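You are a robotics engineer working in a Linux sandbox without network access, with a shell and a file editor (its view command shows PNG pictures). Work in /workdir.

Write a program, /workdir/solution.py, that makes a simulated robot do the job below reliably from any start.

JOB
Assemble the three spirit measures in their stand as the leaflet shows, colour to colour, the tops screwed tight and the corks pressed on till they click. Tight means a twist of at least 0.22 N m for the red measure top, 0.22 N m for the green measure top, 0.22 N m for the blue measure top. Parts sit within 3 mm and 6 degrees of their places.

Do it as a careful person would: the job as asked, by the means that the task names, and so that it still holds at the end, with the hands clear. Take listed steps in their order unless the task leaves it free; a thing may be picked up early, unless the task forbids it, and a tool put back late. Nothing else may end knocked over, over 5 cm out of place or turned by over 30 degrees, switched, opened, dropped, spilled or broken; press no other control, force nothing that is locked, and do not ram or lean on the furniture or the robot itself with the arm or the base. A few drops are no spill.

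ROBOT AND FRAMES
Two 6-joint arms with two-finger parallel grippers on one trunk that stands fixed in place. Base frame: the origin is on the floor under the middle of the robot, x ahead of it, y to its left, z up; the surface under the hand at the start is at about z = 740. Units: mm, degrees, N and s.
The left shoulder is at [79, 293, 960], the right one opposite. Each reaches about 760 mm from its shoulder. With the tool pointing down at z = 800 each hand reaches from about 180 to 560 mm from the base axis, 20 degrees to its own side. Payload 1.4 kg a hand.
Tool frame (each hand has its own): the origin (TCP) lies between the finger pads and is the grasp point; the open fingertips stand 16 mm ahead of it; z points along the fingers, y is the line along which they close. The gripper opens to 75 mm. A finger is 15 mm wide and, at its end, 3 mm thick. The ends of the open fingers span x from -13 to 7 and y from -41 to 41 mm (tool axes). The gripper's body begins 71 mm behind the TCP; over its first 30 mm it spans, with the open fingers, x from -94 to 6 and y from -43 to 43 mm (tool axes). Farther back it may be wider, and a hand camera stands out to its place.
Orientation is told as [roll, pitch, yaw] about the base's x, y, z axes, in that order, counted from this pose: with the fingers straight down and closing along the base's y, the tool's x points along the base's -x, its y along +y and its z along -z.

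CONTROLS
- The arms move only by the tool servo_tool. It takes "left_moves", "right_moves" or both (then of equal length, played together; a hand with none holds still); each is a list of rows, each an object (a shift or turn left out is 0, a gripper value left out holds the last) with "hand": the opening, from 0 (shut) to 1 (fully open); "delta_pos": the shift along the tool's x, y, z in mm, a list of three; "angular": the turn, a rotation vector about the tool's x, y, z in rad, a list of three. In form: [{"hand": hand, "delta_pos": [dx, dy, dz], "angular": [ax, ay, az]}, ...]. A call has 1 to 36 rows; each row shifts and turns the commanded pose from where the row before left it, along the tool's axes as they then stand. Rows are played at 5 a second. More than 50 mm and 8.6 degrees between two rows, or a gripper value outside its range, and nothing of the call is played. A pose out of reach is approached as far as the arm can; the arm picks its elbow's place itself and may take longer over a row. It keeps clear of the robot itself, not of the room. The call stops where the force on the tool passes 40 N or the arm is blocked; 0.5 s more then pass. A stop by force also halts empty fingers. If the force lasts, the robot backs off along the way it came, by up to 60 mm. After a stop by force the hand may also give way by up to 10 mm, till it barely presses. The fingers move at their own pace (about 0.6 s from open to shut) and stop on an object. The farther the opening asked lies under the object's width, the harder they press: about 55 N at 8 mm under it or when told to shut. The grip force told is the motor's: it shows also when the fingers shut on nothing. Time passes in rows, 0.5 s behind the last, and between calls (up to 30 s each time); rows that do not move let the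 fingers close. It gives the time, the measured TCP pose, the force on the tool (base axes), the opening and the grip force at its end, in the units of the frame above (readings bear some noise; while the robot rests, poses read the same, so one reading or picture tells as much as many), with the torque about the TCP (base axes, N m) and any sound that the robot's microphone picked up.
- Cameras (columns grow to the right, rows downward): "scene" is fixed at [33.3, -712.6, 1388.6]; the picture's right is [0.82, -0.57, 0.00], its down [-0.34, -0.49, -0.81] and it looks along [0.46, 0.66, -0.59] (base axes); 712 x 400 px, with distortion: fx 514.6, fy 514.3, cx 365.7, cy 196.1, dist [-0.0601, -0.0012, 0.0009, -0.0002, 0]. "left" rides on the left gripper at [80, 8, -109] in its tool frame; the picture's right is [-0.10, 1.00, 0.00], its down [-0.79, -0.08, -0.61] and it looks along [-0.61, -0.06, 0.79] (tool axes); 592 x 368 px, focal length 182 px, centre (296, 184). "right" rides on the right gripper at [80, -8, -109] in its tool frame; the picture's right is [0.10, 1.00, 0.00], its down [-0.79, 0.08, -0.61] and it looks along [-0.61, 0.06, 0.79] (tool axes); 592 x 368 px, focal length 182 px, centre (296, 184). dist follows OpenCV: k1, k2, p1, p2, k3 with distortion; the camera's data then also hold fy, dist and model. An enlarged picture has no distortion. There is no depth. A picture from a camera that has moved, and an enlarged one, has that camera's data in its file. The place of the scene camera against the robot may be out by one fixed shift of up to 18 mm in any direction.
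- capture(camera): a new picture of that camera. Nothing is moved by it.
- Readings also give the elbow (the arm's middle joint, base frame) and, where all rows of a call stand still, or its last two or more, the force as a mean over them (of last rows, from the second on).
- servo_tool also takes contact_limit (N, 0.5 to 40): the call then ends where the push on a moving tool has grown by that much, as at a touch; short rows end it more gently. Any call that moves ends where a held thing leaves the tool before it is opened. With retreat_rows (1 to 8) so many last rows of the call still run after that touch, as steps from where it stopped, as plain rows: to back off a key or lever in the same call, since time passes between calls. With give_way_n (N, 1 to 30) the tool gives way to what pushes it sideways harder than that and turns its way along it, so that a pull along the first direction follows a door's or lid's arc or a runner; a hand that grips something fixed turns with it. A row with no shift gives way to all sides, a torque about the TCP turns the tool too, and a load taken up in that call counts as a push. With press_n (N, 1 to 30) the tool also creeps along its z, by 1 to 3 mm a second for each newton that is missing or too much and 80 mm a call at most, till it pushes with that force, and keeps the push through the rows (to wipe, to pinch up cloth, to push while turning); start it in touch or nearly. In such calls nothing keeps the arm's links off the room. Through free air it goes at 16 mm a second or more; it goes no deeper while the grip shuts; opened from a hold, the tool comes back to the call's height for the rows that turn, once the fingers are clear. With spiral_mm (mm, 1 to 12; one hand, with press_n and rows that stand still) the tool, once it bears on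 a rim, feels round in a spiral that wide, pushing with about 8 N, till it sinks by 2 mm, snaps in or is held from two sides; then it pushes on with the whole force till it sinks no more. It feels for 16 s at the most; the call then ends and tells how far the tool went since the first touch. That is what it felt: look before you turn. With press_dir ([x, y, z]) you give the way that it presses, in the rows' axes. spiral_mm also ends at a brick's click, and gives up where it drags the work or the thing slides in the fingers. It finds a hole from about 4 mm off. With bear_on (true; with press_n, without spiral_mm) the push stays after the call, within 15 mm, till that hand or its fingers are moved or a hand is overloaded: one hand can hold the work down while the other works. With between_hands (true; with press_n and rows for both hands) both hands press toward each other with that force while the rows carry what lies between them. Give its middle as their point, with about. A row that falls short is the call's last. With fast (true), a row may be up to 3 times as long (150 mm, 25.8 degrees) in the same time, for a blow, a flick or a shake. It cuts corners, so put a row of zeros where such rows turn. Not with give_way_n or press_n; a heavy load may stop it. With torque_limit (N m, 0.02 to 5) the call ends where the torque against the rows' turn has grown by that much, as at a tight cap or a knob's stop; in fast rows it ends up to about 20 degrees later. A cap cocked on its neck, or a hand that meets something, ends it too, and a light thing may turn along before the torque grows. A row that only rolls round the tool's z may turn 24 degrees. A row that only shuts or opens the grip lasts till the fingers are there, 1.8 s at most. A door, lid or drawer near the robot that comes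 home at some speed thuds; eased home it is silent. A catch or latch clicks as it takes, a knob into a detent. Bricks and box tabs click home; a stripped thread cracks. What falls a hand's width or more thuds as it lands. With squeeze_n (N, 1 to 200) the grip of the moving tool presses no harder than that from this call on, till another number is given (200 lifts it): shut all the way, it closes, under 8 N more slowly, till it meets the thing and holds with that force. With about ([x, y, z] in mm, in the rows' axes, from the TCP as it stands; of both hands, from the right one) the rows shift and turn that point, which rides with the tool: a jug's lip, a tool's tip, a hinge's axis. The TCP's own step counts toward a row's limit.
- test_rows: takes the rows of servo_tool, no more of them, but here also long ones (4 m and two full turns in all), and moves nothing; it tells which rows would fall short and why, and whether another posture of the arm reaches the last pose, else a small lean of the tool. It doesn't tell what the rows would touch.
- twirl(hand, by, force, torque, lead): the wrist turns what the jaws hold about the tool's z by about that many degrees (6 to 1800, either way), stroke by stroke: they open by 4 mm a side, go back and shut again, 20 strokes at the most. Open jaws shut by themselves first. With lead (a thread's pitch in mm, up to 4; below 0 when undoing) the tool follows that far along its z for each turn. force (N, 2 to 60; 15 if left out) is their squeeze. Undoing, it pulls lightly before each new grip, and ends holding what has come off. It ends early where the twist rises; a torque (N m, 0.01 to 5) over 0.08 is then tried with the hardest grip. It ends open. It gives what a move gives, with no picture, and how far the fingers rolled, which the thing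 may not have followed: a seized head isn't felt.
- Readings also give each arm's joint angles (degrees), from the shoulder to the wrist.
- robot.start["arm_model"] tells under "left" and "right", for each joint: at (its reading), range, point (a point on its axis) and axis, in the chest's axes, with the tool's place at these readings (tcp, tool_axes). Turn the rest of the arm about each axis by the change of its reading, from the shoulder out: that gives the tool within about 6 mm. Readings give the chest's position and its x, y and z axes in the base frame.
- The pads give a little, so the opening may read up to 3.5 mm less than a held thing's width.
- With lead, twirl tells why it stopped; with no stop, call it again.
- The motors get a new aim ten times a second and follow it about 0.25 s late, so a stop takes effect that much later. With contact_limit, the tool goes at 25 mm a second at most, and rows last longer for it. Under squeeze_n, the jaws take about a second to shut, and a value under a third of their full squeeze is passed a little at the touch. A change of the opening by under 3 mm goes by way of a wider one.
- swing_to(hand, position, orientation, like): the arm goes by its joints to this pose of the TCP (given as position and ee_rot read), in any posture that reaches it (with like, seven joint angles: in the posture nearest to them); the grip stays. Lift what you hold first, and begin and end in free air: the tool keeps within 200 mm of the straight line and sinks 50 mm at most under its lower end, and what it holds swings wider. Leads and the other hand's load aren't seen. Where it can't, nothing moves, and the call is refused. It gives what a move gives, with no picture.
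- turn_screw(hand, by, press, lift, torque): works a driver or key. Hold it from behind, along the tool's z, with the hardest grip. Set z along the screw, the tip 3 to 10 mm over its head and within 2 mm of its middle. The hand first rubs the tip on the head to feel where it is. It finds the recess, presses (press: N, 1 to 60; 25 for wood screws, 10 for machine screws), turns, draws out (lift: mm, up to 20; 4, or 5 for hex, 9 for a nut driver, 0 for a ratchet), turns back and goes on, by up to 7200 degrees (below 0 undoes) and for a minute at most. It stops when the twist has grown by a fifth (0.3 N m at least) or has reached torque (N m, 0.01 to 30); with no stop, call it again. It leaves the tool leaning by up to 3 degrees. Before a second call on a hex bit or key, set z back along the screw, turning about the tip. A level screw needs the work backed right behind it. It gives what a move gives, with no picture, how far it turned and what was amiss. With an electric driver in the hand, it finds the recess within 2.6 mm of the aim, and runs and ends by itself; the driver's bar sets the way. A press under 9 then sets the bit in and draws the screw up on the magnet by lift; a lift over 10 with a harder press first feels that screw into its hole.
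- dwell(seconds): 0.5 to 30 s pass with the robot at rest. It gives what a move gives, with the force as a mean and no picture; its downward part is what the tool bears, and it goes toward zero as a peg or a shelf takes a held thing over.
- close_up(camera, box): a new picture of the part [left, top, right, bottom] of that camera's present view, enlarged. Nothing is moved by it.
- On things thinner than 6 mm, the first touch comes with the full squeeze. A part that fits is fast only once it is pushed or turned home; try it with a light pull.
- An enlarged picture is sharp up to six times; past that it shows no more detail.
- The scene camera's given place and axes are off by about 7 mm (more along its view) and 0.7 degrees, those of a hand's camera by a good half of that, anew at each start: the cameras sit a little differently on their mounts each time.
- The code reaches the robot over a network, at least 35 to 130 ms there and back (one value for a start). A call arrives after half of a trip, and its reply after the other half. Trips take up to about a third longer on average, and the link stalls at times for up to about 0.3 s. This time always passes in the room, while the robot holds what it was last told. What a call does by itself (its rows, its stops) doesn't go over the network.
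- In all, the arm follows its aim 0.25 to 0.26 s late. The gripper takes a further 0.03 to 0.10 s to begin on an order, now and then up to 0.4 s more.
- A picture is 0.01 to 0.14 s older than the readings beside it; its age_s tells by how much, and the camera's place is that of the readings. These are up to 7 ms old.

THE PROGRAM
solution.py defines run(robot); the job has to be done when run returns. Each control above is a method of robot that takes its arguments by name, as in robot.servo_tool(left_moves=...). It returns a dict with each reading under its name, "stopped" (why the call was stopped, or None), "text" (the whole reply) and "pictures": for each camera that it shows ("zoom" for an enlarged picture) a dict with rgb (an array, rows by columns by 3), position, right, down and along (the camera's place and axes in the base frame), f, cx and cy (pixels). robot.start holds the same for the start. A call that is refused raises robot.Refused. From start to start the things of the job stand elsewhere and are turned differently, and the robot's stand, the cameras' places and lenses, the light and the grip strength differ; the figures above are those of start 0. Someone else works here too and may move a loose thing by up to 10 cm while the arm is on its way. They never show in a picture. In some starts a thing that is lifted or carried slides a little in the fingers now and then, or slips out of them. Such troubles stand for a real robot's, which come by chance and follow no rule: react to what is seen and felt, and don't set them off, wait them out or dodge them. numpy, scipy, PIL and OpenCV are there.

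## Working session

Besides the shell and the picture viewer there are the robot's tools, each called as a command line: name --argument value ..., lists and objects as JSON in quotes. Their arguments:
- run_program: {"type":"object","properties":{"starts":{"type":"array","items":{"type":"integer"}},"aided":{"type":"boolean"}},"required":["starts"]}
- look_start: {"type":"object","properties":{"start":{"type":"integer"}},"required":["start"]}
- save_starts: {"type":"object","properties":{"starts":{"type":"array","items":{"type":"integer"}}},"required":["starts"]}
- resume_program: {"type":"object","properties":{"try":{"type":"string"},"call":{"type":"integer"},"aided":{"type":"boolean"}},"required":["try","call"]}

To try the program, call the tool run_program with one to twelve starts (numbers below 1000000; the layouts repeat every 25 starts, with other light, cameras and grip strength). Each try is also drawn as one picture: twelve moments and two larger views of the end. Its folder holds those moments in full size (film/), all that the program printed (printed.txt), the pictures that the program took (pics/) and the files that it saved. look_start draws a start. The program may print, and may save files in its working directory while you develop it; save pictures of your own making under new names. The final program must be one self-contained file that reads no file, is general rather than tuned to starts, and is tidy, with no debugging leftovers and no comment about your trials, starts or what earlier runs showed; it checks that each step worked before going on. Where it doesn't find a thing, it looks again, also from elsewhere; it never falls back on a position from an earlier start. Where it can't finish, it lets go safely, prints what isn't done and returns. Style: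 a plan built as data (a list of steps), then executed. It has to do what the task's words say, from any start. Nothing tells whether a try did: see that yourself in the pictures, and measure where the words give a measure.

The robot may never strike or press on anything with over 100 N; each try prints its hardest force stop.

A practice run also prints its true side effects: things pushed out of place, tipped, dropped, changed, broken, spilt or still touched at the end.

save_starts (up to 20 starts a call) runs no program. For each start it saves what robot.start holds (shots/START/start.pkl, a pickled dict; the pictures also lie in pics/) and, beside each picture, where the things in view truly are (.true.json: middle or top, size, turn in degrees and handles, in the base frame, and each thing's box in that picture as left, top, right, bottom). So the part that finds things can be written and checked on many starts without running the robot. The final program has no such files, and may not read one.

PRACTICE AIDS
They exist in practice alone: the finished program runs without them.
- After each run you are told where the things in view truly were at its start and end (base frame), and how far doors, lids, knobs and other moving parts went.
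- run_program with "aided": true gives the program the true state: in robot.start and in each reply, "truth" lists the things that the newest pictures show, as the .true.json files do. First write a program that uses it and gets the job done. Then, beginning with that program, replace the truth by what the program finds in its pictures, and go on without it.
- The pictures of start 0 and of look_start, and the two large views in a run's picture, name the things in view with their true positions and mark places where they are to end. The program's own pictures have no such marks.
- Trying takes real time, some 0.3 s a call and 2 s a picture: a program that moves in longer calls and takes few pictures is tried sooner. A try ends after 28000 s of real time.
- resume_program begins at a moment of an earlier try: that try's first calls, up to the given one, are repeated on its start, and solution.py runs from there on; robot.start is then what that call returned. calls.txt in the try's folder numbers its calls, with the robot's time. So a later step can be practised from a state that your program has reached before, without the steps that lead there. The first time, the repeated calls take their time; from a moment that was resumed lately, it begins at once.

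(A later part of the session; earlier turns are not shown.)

```bash
cd /workdir; ls; wc -l dev/*.py; cat dev/b_vision.py
```

```text
a1.py
a2.py
a3.py
a4.py
a5.py
a6.py
a7.py
bench.py
bias.py
build.sh
dev
e10.py
e11.py
e12.py
e13.py
e6.py
e7.py
e8.py
e9.py
layouts.pkl
lint.py
old
out.txt
pics
plantest.py
rb.sh
refit.py
refit2.py
runs
shots
solution.py
st.py
start0
sv.py
test.pkl
   111 dev/a_kin.py
   321 dev/b_vision.py
   157 dev/c_shapes.py
   282 dev/d_arm.py
    37 dev/dbg.py
   144 dev/e_room.py
    62 dev/f_calib.py
    78 dev/g_survey.py
   196 dev/h_plan.py
   154 dev/i_job.py
   165 dev/j_work.py
   237 dev/k_fit.py
    61 dev/l_main.py
    12 dev/mont.py
    18 dev/plot.py
    64 dev/tools.py
  2099 total


# ---------------------------------------------------------------- poses, shapes and edge fitting
TINT = {colour: unit(3 * np.eye(3, dtype=np.float32)[i] - 1) for i, colour in enumerate(('red', 'green', 'blue'))}


class Pose:
    """Axes (columns of R) and origin t of one frame in another."""

    def __init__(self, R=None, t=(0, 0, 0)):
        self.R = np.eye(3) if R is None else np.array(R, float)
        self.t = np.array(t, float)

    def __mul__(self, other):
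        return Pose(self.R @ other.R, self.R @ other.t + self.t)

    def __call__(self, points):
        return np.asarray(points, float) @ self.R.T + self.t

    def inv(self):
        return Pose(self.R.T, -self.R.T @ self.t)

    def nudged(self, shift=(0, 0, 0), turn=(0, 0, 0), about=None):
        about = self.t if about is None else about
        D = rotvec(turn)
        return Pose(D @ self.R, D @ (self.t - about) + about + shift)

    @property
    def axis(self):
        return self.R[:, 2]


def upright(pose):
    """The pose set upright, its turn about its own axis kept."""
    tilt = np.cross(pose.axis, UP)
    return pose.nudged(turn=tilt * np.arctan2(np.linalg.norm(tilt), pose.axis[2]) / max(np.linalg.norm(tilt), 1e-9))


def box_planes(lo, hi):
    return np.c_[np.vstack([np.eye(3), -np.eye(3)]), np.r_[hi, -np.asarray(lo, float)]]


def hull_planes(corners):
    return ConvexHull(np.asarray(corners, float)).equations * [1, 1, 1, -1]


def outline(x0, x1, y0, y1, z):
    c = [(x0, y0, z), (x1, y0, z), (x1, y1, z), (x0, y1, z)]
    return [(c[i], c[(i + 1) % 4]) for i in range(4)]


class Shape:
    """The edges that a thing shows and the solids that hide them, in the thing's own frame.

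    cones: (r0, z0, r1, z1) solids round the z axis; rings: (r, z) circles; lines: (from, to);
    hulls: convex solids as planes; sides: the cones whose outline counts (all, if left out);
    bands: (r, z, way) circles with the thing's colour above (way 1) or below (way -1) them;
    through: circles whose far side shows through the thing.
    """

    def __init__(self, cones=(), rings=(), lines=(), hulls=(), sides=None, bands=(), colour=None, through=()):
        self.cones, self.lines, self.hulls, self.colour = list(cones), list(lines), list(hulls), colour
        self.rings = [band[:2] for band in bands] + list(through) + list(rings)
        self.sides = self.cones if sides is None else list(sides)
        self.ways = np.zeros(len(self.rings) + len(self.lines) + 2 * len(self.sides))
        self.ways[:len(bands)] = [band[2] for band in bands]
        self.behind = np.isin(np.arange(len(self.ways)), len(bands) + np.arange(len(through)))

    def hides(self, points, eye, inset=0.06):
        hidden = np.zeros(len(points), bool)
        d = eye - points
        dz = np.where(np.abs(d[:, 2]) < 1e-9, 1e-9, d[:, 2])
        for r0, z0, r1, z1 in self.cones:
            ta, tb = (z0 + inset - points[:, 2]) / dz, (z1 - inset - points[:, 2]) / dz
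            lo, hi = np.maximum(np.minimum(ta, tb), 0), np.minimum(np.maximum(ta, tb), 1)
            k = (r1 - r0) / (z1 - z0)
            r, dr = r0 - inset + k * (points[:, 2] - z0), k * dz
            a = d[:, 0] ** 2 + d[:, 1] ** 2 - dr ** 2
            b = d[:, 0] * points[:, 0] + d[:, 1] * points[:, 1] - r * dr
            c = points[:, 0] ** 2 + points[:, 1] ** 2 - r ** 2
            t = np.stack([lo, hi, np.clip(-b / np.maximum(a, 1e-9), lo, hi)])
            hidden |= (lo < hi) & ((a * t * t + 2 * b * t + c).min(0) < 0)
        for planes in self.hulls:
            a, b = points @ planes[:, :3].T - planes[:, 3] + inset, d @ planes[:, :3].T
            t = -a / np.where(np.abs(b) < 1e-9, 1e-9, b)
            enter = np.where(b <= -1e-9, t, 0).max(1)
            hidden |= np.maximum(enter, 0) < np.minimum(np.where(b > -1e-9, t, 1).min(1), 1)
        return hidden

    def all_edges(self, eye, counts=None, spacing=1.0):
        """Points on the edges as seen from eye, their tangents and the number of the edge."""
        segments = [np.array(line, float) for line in self.lines]
        toward, far = np.arctan2(eye[1], eye[0]), np.hypot(eye[0], eye[1])
        for r0, z0, r1, z1 in self.sides:
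            half = np.arccos(np.clip((r0 + (r1 - r0) * (eye[2] - z0) / (z1 - z0)) / far, -1, 1))
            for a in (toward - half, toward + half):
                segments.append(np.array([[r * np.cos(a), r * np.sin(a), z] for r, z in ((r0, z0), (r1, z1))]))
        if counts is None:
            lengths = [2 * np.pi * r for r, _ in self.rings] + [np.linalg.norm(b - a) for a, b in segments]
            counts = [max(2, int(length / spacing)) for length in lengths]
        points, tangents = [], []
        for (r, z), n in zip(self.rings, counts):
            a = toward + (np.arange(n) + 0.5) * 2 * np.pi / n
            points.append(np.c_[r * np.cos(a), r * np.sin(a), np.full(n, z)])
            tangents.append(np.c_[-np.sin(a), np.cos(a), np.zeros(n)])
        for (a, b), n in zip(segments, counts[len(self.rings):]):
            points.append(a + (b - a) * ((np.arange(n) + 0.5) / n)[:, None])
            tangents.append(np.tile(unit(b - a), (n, 1)))
        return np.vstack(points), np.vstack(tangents), np.repeat(np.arange(len(counts)), counts)


class View:
    """A picture with its camera's pose (columns: right, down, along) and its edge maps."""

    def __init__(self, rgb, pose, f, cx, cy, screens=()):
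        self.rgb, self.pose, self.f, self.centre = rgb, pose, f, np.array([cx, cy]) - 0.5
        self.size = np.array(rgb.shape[1::-1])
        self.screens = list(screens)      # (shape, pose) of the things that may stand in the way
        self._slopes, self._fields, self._half = {}, {}, None

    def halved(self):
        if self._half is None:
            w, h = self.size // 2
            rgb = cv2.resize(self.rgb[:2 * h, :2 * w].astype(np.float32), (int(w), int(h)), interpolation=cv2.INTER_AREA)
            self._half = View(rgb, self.pose, self.f / 2, *(self.centre + 0.5) / 2)
        self._half.screens = self.screens
        return self._half

    def project(self, points):
        p = (np.asarray(points, float) - self.pose.t) @ self.pose.R
        return p[..., :2] / np.maximum(p[..., 2:], 1e-3) * self.f + self.centre

    def ray(self, pixel):
        p = (np.asarray(pixel, float) - self.centre) / self.f
        return np.concatenate([p, np.ones(p.shape[:-1] + (1,))], -1) @ self.pose.R.T

    def on_level(self, pixel, z):
        d = self.ray(pixel)
        return self.pose.t + d * ((z - self.pose.t[2]) / np.minimum(d[..., 2:], -1e-6))

    def inside(self, pixels, border=3):
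        return ((pixels > border) & (pixels < self.size - 1 - border)).all(-1)

    def scale(self, point):
        """Pixels to a millimetre at this point."""
        return self.f / max((point - self.pose.t) @ self.pose.axis, 20.0)

    def slopes(self, blur):
        """Colour gradients along x and y, in units of the picture's grain."""
        if blur not in self._slopes:
            image = cv2.GaussianBlur(np.sqrt(self.rgb.astype(np.float32) + 6), (0, 0), blur)
            gx, gy = (cv2.Sobel(image, cv2.CV_32F, i, 1 - i, ksize=3) / 8 for i in (1, 0))
            grain = np.median(np.sqrt((gx[::3, ::3] ** 2 + gy[::3, ::3] ** 2).sum(-1))) + 0.012 / blur
            self._slopes[blur] = gx / grain, gy / grain
        return self._slopes[blur]

    def field(self, blur, colour=None):
        """Edge directions as doubled angles or, for a colour, the way to it; of length near 1 on clear edges."""
        if (blur, colour) not in self._fields:
            gx, gy = self.slopes(max(0.8, round(0.6 * blur, 1)))
            xx, yy, xy = (gx * gx).sum(-1), (gy * gy).sum(-1), (gx * gy).sum(-1)
            if colour is None:
                level = 0.5 * (xx + yy + cv2.GaussianBlur(xx + yy, (0, 0), 1.5 * blur)) + 8
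                field = np.dstack([(xx - yy) / level, 2 * xy / level])
            else:
                field = np.dstack([gx @ TINT[colour], gy @ TINT[colour]])
                field = field / np.sqrt((field ** 2).sum(-1) + 0.1 * (xx + yy) + 3)[..., None]
            self._fields[blur, colour] = cv2.GaussianBlur(field, (0, 0), 0.6 * blur)
        return self._fields[blur, colour]

    def hidden(self, points):
        hidden = np.zeros(len(points), bool)
        for other, place in self.screens:
            back = place.inv()
            hidden |= other.hides(back(points), back(self.pose.t), inset=-0.3)
        return hidden

    def edges(self, shape, pose, pixels_apart=5.0):
        """The shape's visible edge points, in its own frame and in the picture, with their normals and numbers.

        The normals of a band point to its colour.
        """
        eye = pose.inv()(self.pose.t)
        points, tangents, which = shape.all_edges(eye, spacing=pixels_apart / self.scale(pose.t))
        world = pose(points)
        u = self.project(world)
        seen = self.inside(u) & ((world - self.pose.t) @ self.pose.axis > 15)
        seen &= (shape.hides(points, eye) == shape.behind[which]) & ~self.hidden(world)
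        along = self.project(world + 0.1 * tangents @ pose.R.T) - u
        length = np.linalg.norm(along, axis=1)
        seen &= length > 0.012 * self.scale(pose.t)
        normals = along[seen][:, ::-1] * [-1, 1] / length[seen, None]
        to_colour = (self.project(world + shape.ways[which, None] * pose.axis) - u)[seen]
        normals[(normals * to_colour).sum(1) < 0] *= -1
        return points[seen], u[seen], normals, which[seen]

    def nearest_edges(self, u, normals, reach, blur=1.0, colour=None, banded=False):
        """For each point the offset along its normal to the likeliest edge, and that edge's weight."""
        steps = np.arange(-np.ceil(reach) - 1, np.ceil(reach) + 1.1, 0.5)
        tangents = normals[:, ::-1] * [1, -1]
        gx, gy = self.slopes(blur)
        across = along = 0
        for aside in (-1.5, 0, 1.5):
            at = (u[:, None] + steps[:, None] * normals[:, None] + aside * tangents[:, None]).astype(np.float32)
            sx, sy = (cv2.remap(g, at, None, cv2.INTER_CUBIC) for g in (gx, gy))
            across = across + (sx * normals[:, :1, None] + sy * normals[:, 1:, None]) / 3
            along = along + (sx * tangents[:, :1, None] + sy * tangents[:, 1:, None]) / 3
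        g, off = np.linalg.norm(across, axis=-1), np.linalg.norm(along, axis=-1)
        mid = g[:, 1:-1]
        peak = (mid >= g[:, :-2]) & (mid > g[:, 2:]) & (off[:, 1:-1] < 0.5 * mid + 0.5)
        peak &= mid > 0.35 * ndimage.maximum_filter1d(g, int(12 * blur) | 1, axis=1)[:, 1:-1]
        if colour:
            peak &= ~banded[:, None] | (across[:, 1:-1] @ TINT[colour] > 0.15 * mid)
        clear = peak * mid ** 2 / (mid ** 2 + 12)
        k = (clear * mid ** 0.25 * np.exp(-0.5 * (steps[1:-1] / (0.7 * reach)) ** 2)).argmax(1)
        i = np.arange(len(u))
        a, b, c = g[i, k], g[i, k + 1], g[i, k + 2]
        return steps[k + 1] + 0.25 * (a - c) / np.minimum(a - 2 * b + c, -1e-6) * peak[i, k], clear[i, k]


def sample(image, pixels):
    """The picture's values at the nearest pixels; zero outside it."""
    i = np.rint(pixels).astype(int)
    ok = ((i >= 0) & (i < image.shape[1::-1])).all(-1)
    return image[i[..., 1] * ok, i[..., 0] * ok] * ok[..., None]


def doubled(normals):
    return np.stack([normals[..., 0] ** 2 - normals[..., 1] ** 2, 2 * normals[..., 0] * normals[..., 1]], -1)


def search(view, shape, poses, reach, spread, keep=3):
    """Slides each pose across the view by up to reach mm, the way its spread allows; the best few as (score, pose)."""
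    firm = 1 / np.array(spread[:3], float) ** 2
    scale = view.scale(poses[0].t)
    blur, n = 1.0 if scale < 2 else 1.4, int(reach * scale) + 1
    fields = [np.pad(view.field(blur, colour), ((n, n), (n, n), (0, 0))) for colour in (None, shape.colour)]
    grid = np.arange(-n, n + 1)
    penalty = 0.04 * (grid[:, None] ** 2 + grid ** 2) / n ** 2
    found = []
    for pose in poses:
        points, u, normals, which = view.edges(shape, pose, 3.0 * blur)
        if len(u) < 14:
            continue
        total, banded = 0, shape.ways[which] != 0
        wanted = np.where(banded[:, None], normals, doubled(normals)).astype(np.float32)
        for (x, y), (c, s), band in zip(np.rint(u).astype(int), wanted, banded):
            patch = fields[int(band)][y:y + 2 * n + 1, x:x + 2 * n + 1]
            total = total + patch[..., 0] * c + patch[..., 1] * s
        total = total / len(u) - penalty
        peaks = np.argwhere(total == ndimage.maximum_filter(total, 5))
        for j, i in peaks[np.argsort(-total[tuple(peaks.T)])[:3]]:
            middle = pose(points.mean(0))
            shift = view.pose.R[:, :2] @ [grid[i], grid[j]] / view.scale(middle)
            ray = middle + shift - view.pose.t
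            found.append((float(total[j, i]), pose.nudged(shift - ray * (shift @ (firm * ray)) / (ray @ (firm * ray)))))
    return sorted(found, key=lambda pair: -pair[0])[:keep]


class Fit:
    """A fitted pose, the share of its edges that the pictures bear out, and the doubt left (mm, rad)."""

    def __init__(self, pose, support, count, covariance):
        self.pose, self.support, self.count, self.covariance = pose, support, count, covariance

    @property
    def doubt(self):
        return float(np.sqrt(np.trace(self.covariance[:3, :3])))


def refine(views, shape, pose, prior, spread, reaches=(6, 4, 3, 2, 1.5, 1.5)):
    """Moves the pose till the shape's edges lie on those of the pictures.

    prior is the pose expected, and spread how far it may be out: three shifts (mm), three turns (degrees).
    """
    stiffness = np.diag(1 / (np.asarray(spread, float) * ([1] * 3 + [np.pi / 180] * 3)) ** 2)
    for reach in reaches:
        rows, gaps, weights = [], [], []
        for view in views:
            points, u, normals, which = view.edges(shape, pose)
            if len(u) == 0:
                continue
            blur = 1.6 if reach > 3.5 else 1.0
            gap, weight = view.nearest_edges(u, normals, reach, blur, shape.colour, shape.ways[which] != 0)
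            world = pose(points)
            p = (world - view.pose.t) @ view.pose.R
            slope = np.c_[normals, -(normals * p[:, :2]).sum(1) / p[:, 2]] * view.f / p[:, 2:] @ view.pose.R.T
            rows.append(np.c_[slope, np.cross(world - pose.t, slope)])
            gaps.append(gap)
            weights.append(weight)
        if sum(map(len, gaps)) < 8:
            return Fit(pose, 0.0, 0, np.linalg.inv(stiffness))
        J, gap, weight = np.vstack(rows), np.concatenate(gaps), np.concatenate(weights)
        drift = np.r_[prior.t - pose.t, rotlog(prior.R @ pose.R.T)]
        step = np.zeros(6)
        for width in (reach, 0.6 * reach, 0.4 * reach, 0.4 * reach):
            w = weight / (1 + ((gap - J @ step) / width) ** 2) ** 2 / (0.7 * reach) ** 2
            information = J.T @ (J * w[:, None]) + stiffness
            step = np.linalg.solve(information, J.T @ (w * gap) + stiffness @ drift)
        pose = pose.nudged(step[:3], step[3:])
    support = float(np.mean(weight * np.exp(-0.5 * ((gap - J @ step) / 0.8) ** 2)))
    return Fit(pose, support, len(gap), np.linalg.inv(information))


def locate(view, shape, prior, spread, reach, variants=None, keep=6):
    """Finds the shape within reach mm of the prior pose and fits it, from coarse to fine."""
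    levels = [view]
    while levels[0].scale(prior.t) > 3.0:
        levels.insert(0, levels[0].halved())
    toward = unit(prior.t - view.pose.t)
    depth = min(1.5 / np.linalg.norm(toward / spread[:3]), 0.04 * np.linalg.norm(prior.t - view.pose.t))
    poses = [pose.nudged(toward * depth * k) for pose in variants or [prior] for k in ((0, -1, 1) if depth > 2 else (0,))]
    starts = [pose for _, pose in search(levels[0], shape, poses, reach, spread, keep)] + [prior]
    rough = [(refine([levels[0]], shape, start, Pose(start.R, prior.t), spread, (4, 3, 2, 2)), Pose(start.R, prior.t))
             for start in starts]
    fits = []
    for fit, expected in sorted(rough, key=lambda pair: -pair[0].support)[:2]:
        for level in levels[1:]:
            fit = refine([level], shape, fit.pose, expected, spread, (3, 2))
        fits.append(refine([view], shape, fit.pose, expected, spread, (1.5, 1.5)))
    return max(fits, key=lambda fit: fit.support)
```

```bash
cd /workdir; cat dev/a_kin.py dev/c_shapes.py
```

```text
import itertools

import numpy as np
import cv2
from scipy import ndimage
from scipy.optimize import least_squares
from scipy.spatial import ConvexHull

# ---------------------------------------------------------------- geometry and kinematics
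UP = np.array([0.0, 0.0, 1.0])
DOWN = np.diag([-1.0, 1.0, -1.0])          # tool axes with the fingers straight down
SIGN = {'left': -1.0, 'right': 1.0}
UPPER, FORE, FORE_UP, WRIST, TOOL_Z, TOOL_X, HUB = 264.0, 245.0, 60.0, 74.0, 166.3, 44.0, 20.0
Q_MIN = np.radians([-145.0, -85.0, -85.0, -175.0, -85.0, -115.0])
Q_MAX = np.radians([145.0, 115.0, 83.0, -5.0, 85.0, 115.0])


def unit(v):
    return v / np.linalg.norm(v, axis=-1, keepdims=True)


def rotvec(v):
    return cv2.Rodrigues(np.asarray(v, float))[0]


def rotlog(R):
    w = 0.5 * np.array([R[2, 1] - R[1, 2], R[0, 2] - R[2, 0], R[1, 0] - R[0, 1]])
    s, c = np.linalg.norm(w), 0.5 * (np.trace(R) - 1)
    if s < 1e-7:
        return w if c > 0 else cv2.Rodrigues(R)[0].ravel()
    return w / s * np.arctan2(s, c)


def rot(axis, a):
    """Turn(s) about a base axis; a may be an array."""
    a = np.asarray(a, float)
    R = np.zeros(a.shape + (3, 3))
    i, j = (axis + 1) % 3, (axis + 2) % 3
    R[..., axis, axis] = 1
    R[..., i, i] = R[..., j, j] = np.cos(a)
    R[..., j, i] = np.sin(a)
    R[..., i, j] = -np.sin(a)
    return R


def tool_rot(heading, lean, roll=0.0):
    """Tool axes (columns) for fingers that lean from straight down toward a heading (degrees)."""
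    return rot(2, np.radians(heading)) @ rot(1, -np.radians(lean)) @ DOWN @ rot(2, np.radians(roll))


def shoulder(side):
    return np.array([60.0, -300.0 * SIGN[side], 960.0])


def chain(side, q):
    """Joint frames for joint angles q: points, axes, TCP and tool axes."""
    R1 = rot(2, q[0])
    R2, R3, R4 = R1 @ rot(1, q[1]), R1 @ rot(1, q[1] + q[2]), R1 @ rot(1, q[1] + q[2] + q[3])
    R5 = R4 @ rot(0, -q[4])
    R = R5 @ rot(2, -q[5]) @ DOWN
    p1 = shoulder(side)
    p2 = p1 + HUB * R1[:, 0]
    p3 = p2 + UPPER * R2[:, 2]
    p4 = p3 + FORE * R3[:, 0] + FORE_UP * R3[:, 2]
    p5 = p4 - WRIST * R4[:, 2]
    tcp = p5 + TOOL_Z * R[:, 2] + TOOL_X * R[:, 0]
    y = R1[:, 1]
    return np.array([p1, p2, p3, p4, p5, p5]), np.array([UP, y, y, y, -R4[:, 0], R[:, 2]]), tcp, R


def fk(side, q):
    return chain(side, q)[2:]


def jacobian(side, q, at=None):
    points, axes, tcp, _ = chain(side, q)
    return np.vstack([np.cross(axes, (tcp if at is None else at) - points).T, axes.T])


def ik(side, p, R):
    """Joint angles for tool poses (arrays allowed) and the slack left before the arm is straight or at a limit."""
    z = R[..., 2]
    w = p - TOOL_Z * z - TOOL_X * R[..., 0] - shoulder(side)
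    q1 = np.arctan2(w[..., 1], w[..., 0])
    c, s = np.cos(q1), np.sin(q1)
    out, across = z[..., 0] * c + z[..., 1] * s, -z[..., 0] * s + z[..., 1] * c
    pitch = np.arctan2(-out, -z[..., 2])
    q5 = -np.arcsin(np.clip(across, -1, 1))
    M = np.swapaxes(rot(2, q1) @ rot(1, pitch) @ rot(0, -q5), -1, -2) @ R @ DOWN
    q6 = -np.arctan2(M[..., 1, 0], M[..., 0, 0])
    r = np.hypot(w[..., 0], w[..., 1]) - HUB + WRIST * np.sin(pitch)
    h = w[..., 2] + WRIST * np.cos(pitch)
    d, fore = np.hypot(r, h), np.hypot(FORE, FORE_UP)
    bend = np.arccos(np.clip((d * d - UPPER ** 2 - fore ** 2) / (2 * UPPER * fore), -1, 1))
    q2 = np.arctan2(r, h) - np.arctan2(fore * np.sin(bend), UPPER + fore * np.cos(bend))
    q3 = bend - np.arctan2(FORE, FORE_UP)
    q = np.stack([q1, q2, q3, pitch - q2 - q3, q5, q6], -1)
    margin = np.degrees(np.minimum(q - Q_MIN, Q_MAX - q).min(-1))
    return q, np.minimum(UPPER + fore - d, 2 * margin)


def read_joints(side, reply):
    """Joint angles from a reply, refined by the more finely told elbow and tool places."""
    a = np.radians(reply[side + '_joint angles'])
    s = SIGN[side]
    told = np.array([s * a[0], a[1], a[3] - np.pi / 2, a[4] - np.pi / 2, s * (a[5] - np.pi / 2), s * a[6]])
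    points, axes, tcp, _ = chain(side, told)
    J_elbow = np.cross(axes, points[2] - points).T * [1, 1, 0, 0, 0, 0]
    A = np.vstack([np.eye(6) / np.radians(0.04), jacobian(side, told)[:3] / 0.12, J_elbow / 0.12])
    b = np.r_[np.zeros(6), (reply[side + '_position'] - tcp) / 0.12, (reply[side + '_elbow'] - points[2]) / 0.12]
    return told + np.linalg.lstsq(A, b, rcond=None)[0]


# ---------------------------------------------------------------- the things
COLOURS = ('red', 'green', 'blue')
KINDS = ('body', 'spool', 'glass', 'top', 'cork')
GLASS = {'red': 36.0, 'green': 49.0, 'blue': 68.0}      # heights of the sight glasses
CUP, BOSS, ROD_OVER, DISC = 40.0, 45.0, 47.0, 14.0      # heights on a body; the rod's is added to its glass's
PITCH, FLOOR, RIM = 95.0, 6.5, 17.5                     # the stand's pockets
LABEL = np.array([-37.0, 0.0, 7.0])
SHEET = np.array([210.0, 297.0, np.radians(30.0)])      # the leaflet's half width, length and lean


def block(half_x, half_y, z0, z1):
    return np.array([[x, y, z] for x in (-half_x, half_x) for y in (-half_y, half_y) for z in (z0, z1)], float)


def stand_shape(detail):
    lines = outline(-52, 35.2, -140, 140, FLOOR)
    hulls = [box_planes([-52, -140, -0.5], [35.2, 140, FLOOR])]
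    if detail:
        lines += outline(-52, 35.2, -140, 140, -0.5)
    for y in (-PITCH, 0, PITCH):
        lines += outline(-48.05, -25.95, y - 30.1, y + 30.1, LABEL[2])
        if detail:
            lines += outline(-21.75, 21.75, y - 34.8, y + 34.8, RIM) + outline(-21.75, 21.75, y - 34.8, y + 34.8, FLOOR)
            lines += outline(-15.75, 15.75, y - 28.8, y + 28.8, FLOOR) + outline(-17.2, 17.2, y - 30.2, y + 30.2, RIM)
        for x0, x1, y0, y1 in ((-21.75, -17.2, -34.8, 34.8), (17.2, 21.75, -34.8, 34.8),
                               (-21.75, 21.75, -34.8, -30.2), (-21.75, 21.75, 30.2, 34.8)):
            hulls.append(box_planes([x0, y + y0, FLOOR], [x1, y + y1, RIM]))
    return Shape(lines=lines, hulls=hulls)


def part_shape(kind, colour, foot=True):
    h = GLASS.get(colour)
    if kind == 'body':
        tip = h + ROD_OVER
        cones = [(20.9, 26.6, 20.9, 39.4), (16.41, CUP, 16.41, 42.5), (3.8, BOSS, 3.8, tip - 1),
                 (6.4, 5, 6.4, 26.6), (16.41, 42.5, 14.64, BOSS), (3.8, tip - 1, 2.9, tip)]
        lines = [((-23, y, 4.8), (23, y, 4.8)) for y in (-14.5, 14.5)] + [((x, -10, 4.8), (x, 10, 4.8)) for x in (-27.7, 27.7)]
        return Shape(cones, [(16.41, CUP), (14.64, BOSS), (2.9, tip), (3.8, tip - 10.2)], lines * foot,
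                     [box_planes([-27.7, -14.5, 0], [27.7, 14.5, 4.8])] * foot, cones[:3], [(20.69, 26.05, 1)], colour)
    if kind == 'spool':
        return Shape([(10.47, 0, 10.47, 4), (7.47, 4, 7.47, 21)], [(10.47, 0), (10.47, 4), (7.47, 4), (7.47, 21), (4.28, 21)])
    if kind == 'glass':
        bands = [(20.1, 2, 1), (20.1, 4.95, -1), (20.1, h - 4.95, 1), (20.1, h - 2.05, -1)]
        return Shape([(19.94, 0, 19.94, h)], [(19.94, h)], bands=bands, colour=colour, through=[band[:2] for band in bands])
    if kind == 'top':
        cones = [(7.97, DISC, 7.97, 32), (21.43, 0, 21.43, DISC), (7.97, 32, 6.78, 34)]
        return Shape(cones, [(21.43, DISC), (6.78, 34), (4.2, 34)], sides=cones[:1], bands=[(21.43, 0, 1)], colour=colour)
    return Shape([(15.45, 0, 15.45, 5), (13.19, 5, 11.46, 28)], [(15.45, 5), (11.46, 28), (8.41, 28)],
                 bands=[(15.45, 0, 1), (13.19, 5, -1)], colour=colour)


def finger_section(z):
    """How far back a finger reaches along the tool's x at this z, and how thick it is there."""
    return np.interp(z, [-64, -56, -50, -37, 0, 16], [-100, -100, -77, -52, -19, -6.5]), \
        np.interp(z, [-64, -40, -9, 16], [30, 21, 6.8, 2.8])


def hand_shape(gap):
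    """The fingers' outlines as the hand's camera sees them, and the solids of the hand."""
    lines, hulls = [], [box_planes([-100, -43, -95], [7, 43, -64])]
    for s in (1, -1):
        inner = [(5, 0, 16), (-5.9, 0, 16), (-38.9, 0, -30)]
        outer = [(7, 0.8, 16), (7, 2.5, 16), (7, 2.8, 15), (7, 6.8, -8.8), (5.2, 21, -40)]
        for run in (inner, outer[:2], outer[2:]):
            run = [(x, s * (gap / 2 + y), z) for x, y, z in run]
            lines += list(zip(run, run[1:]))
        for levels in ((16, -9), (-9, -37), (-37, -64)):
            hulls.append(hull_planes([(x, s * (gap / 2 + y), z) for z in levels for back, thick in [finger_section(z)]
                                      for x, y in ((back, 0), (back, 0.4 * thick), (7, 0), (7, thick))]))
    return Shape(lines=lines), Shape(hulls=hulls)


def hand_points(side, gap):
    """Balls (x, y, z, radius) that make up the hand, in the tool's frame."""
    balls = []
    for z in (16, 9, 0, -10, -21, -33, -46, -57):
        back, thick = finger_section(z)
        for x in np.linspace(back, 7, int((7 - back) / (7 if z > -15 else 14)) + 2):
            balls += [(x, s * (gap / 2 + y), z, 0 if z > -15 else 2) for s in (1, -1) for y in (0, thick)]
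    balls += [(x, y, -80, 20) for x in (-84, -58, -33, -8) for y in (-28, 0, 28)]
    balls += [(-44, 0, z, 36) for z in (-110, -140)] + [(-44, 0, -170, 62)]
    balls += [(x, -8 * SIGN[side], -123, 9) for x in range(-5, 70, 12)] + [(87, -8 * SIGN[side], -119, 21)]
    return np.array(balls, float)


STAND, STAND_OUTLINE = stand_shape(True), stand_shape(False)
STAND_BLOCK = block(50, 145, 0, RIM) + [-9, 0, 0]
SHEET_CORNERS = np.array([(k * np.sin(SHEET[2]), s * SHEET[0], k * np.cos(SHEET[2]))
                          for k, s in ((0, 1), (0, -1), (SHEET[1], -1), (SHEET[1], 1))])
ROD_TIP = Shape([(3.8, -9, 3.8, -1), (3.8, -1, 2.9, 0)], [(2.9, 0)], sides=[(3.8, -9, 3.8, -1)])
LEAFLET = Shape(lines=list(zip(SHEET_CORNERS, np.roll(SHEET_CORNERS, 1, 0))))


class Part:
    """A part and what is known of it: its pose (origin in the middle of its underside) and where it is."""

    def __init__(self, kind, colour):
        self.kind, self.colour = kind, colour
        self.shape = part_shape(kind, None if kind == 'spool' else colour)
        self.height = max(cone[3] for cone in self.shape.cones)
        self.radius = 31.0 if kind == 'body' else max(cone[0] for cone in self.shape.cones)
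        self.pose, self.place = None, 'unknown'

    def __str__(self):
        return f'spool for the {self.colour} measure' if self.kind == 'spool' else f'{self.colour} {self.kind}'

    def block(self, low=0.0, high=np.inf):
        """The corners of a box round the part, or round a stretch of it."""
        radius = max(r for r, z0, z1 in self.solids() if z0 < high and z1 > low)
        return block(radius, radius, low, min(high, self.height))

    def solids(self):
        """Cylinders (radius, from, to) that hold the part."""
        if self.kind == 'body':
            return [(31, 0, 5), (21, 5, BOSS), (4, BOSS, self.height)]
        return [(max(r0, r1), z0, z1) for r0, z0, r1, z1 in self.shape.cones]

    def balls(self):
        """Balls (x, y, z, radius) over the part's surface, in its own frame."""
        angles = np.arange(8) * np.pi / 4
        return np.array([(r * np.cos(a), r * np.sin(a), z, 1) for r, z0, z1 in self.solids()
                         for z in np.linspace(z0, z1, int((z1 - z0) / 20) + 2) for a in angles])


def colour_masks(rgb):
    """Where a picture is clearly red, green or blue."""
    hsv = cv2.cvtColor(cv2.GaussianBlur(rgb, (0, 0), 0.8), cv2.COLOR_RGB2HSV)
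    hue, full, lit = 2 * hsv[..., 0].astype(int), hsv[..., 1], hsv[..., 2] > 28
    return {'red': lit & (full > 120) & ((hue < 14) | (hue > 335)),
            'green': lit & (full > 75) & (hue > 85) & (hue < 170),
            'blue': lit & (full > 100) & (hue > 205) & (hue < 262)}


def find_labels(view, table):
    """The stand's rough pose from its three labels, and the labels' colours from left to right."""
    blobs = []
    for colour, mask in colour_masks(view.rgb).items():
        mask = cv2.morphologyEx(mask.astype(np.uint8), cv2.MORPH_CLOSE, np.ones((3, 3), np.uint8))
        for contour in cv2.findContours(mask, cv2.RETR_EXTERNAL, cv2.CHAIN_APPROX_SIMPLE)[0]:
            if len(contour) >= 4:
                flat = view.on_level(cv2.convexHull(contour)[:, 0], table + LABEL[2])[:, :2].astype(np.float32)
                middle, sides, _ = cv2.minAreaRect(flat)
                if 35 < max(sides) < 85 and 12 < min(sides) < 34:
                    blobs.append((colour, np.array(middle)))
    best, least = None, 25.0
    for trio in itertools.permutations(blobs, 3):
        colours, (a, b, c) = zip(*trio)
        along = a - c
        misfit = np.linalg.norm(a + c - 2 * b) + 0.5 * abs(np.linalg.norm(along) - 2 * PITCH)
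        if len(set(colours)) == 3 and along[1] > abs(along[0]) and misfit < least:
            R = rot(2, np.arctan2(-along[0], along[1]))
            pose = Pose(R, np.r_[b, table + LABEL[2]] - R @ LABEL)
            farther = 2 * PITCH / np.linalg.norm(along) - 1
            best, least = (pose.nudged(farther * (pose.t - view.pose.t)), colours), misfit
    return best
```

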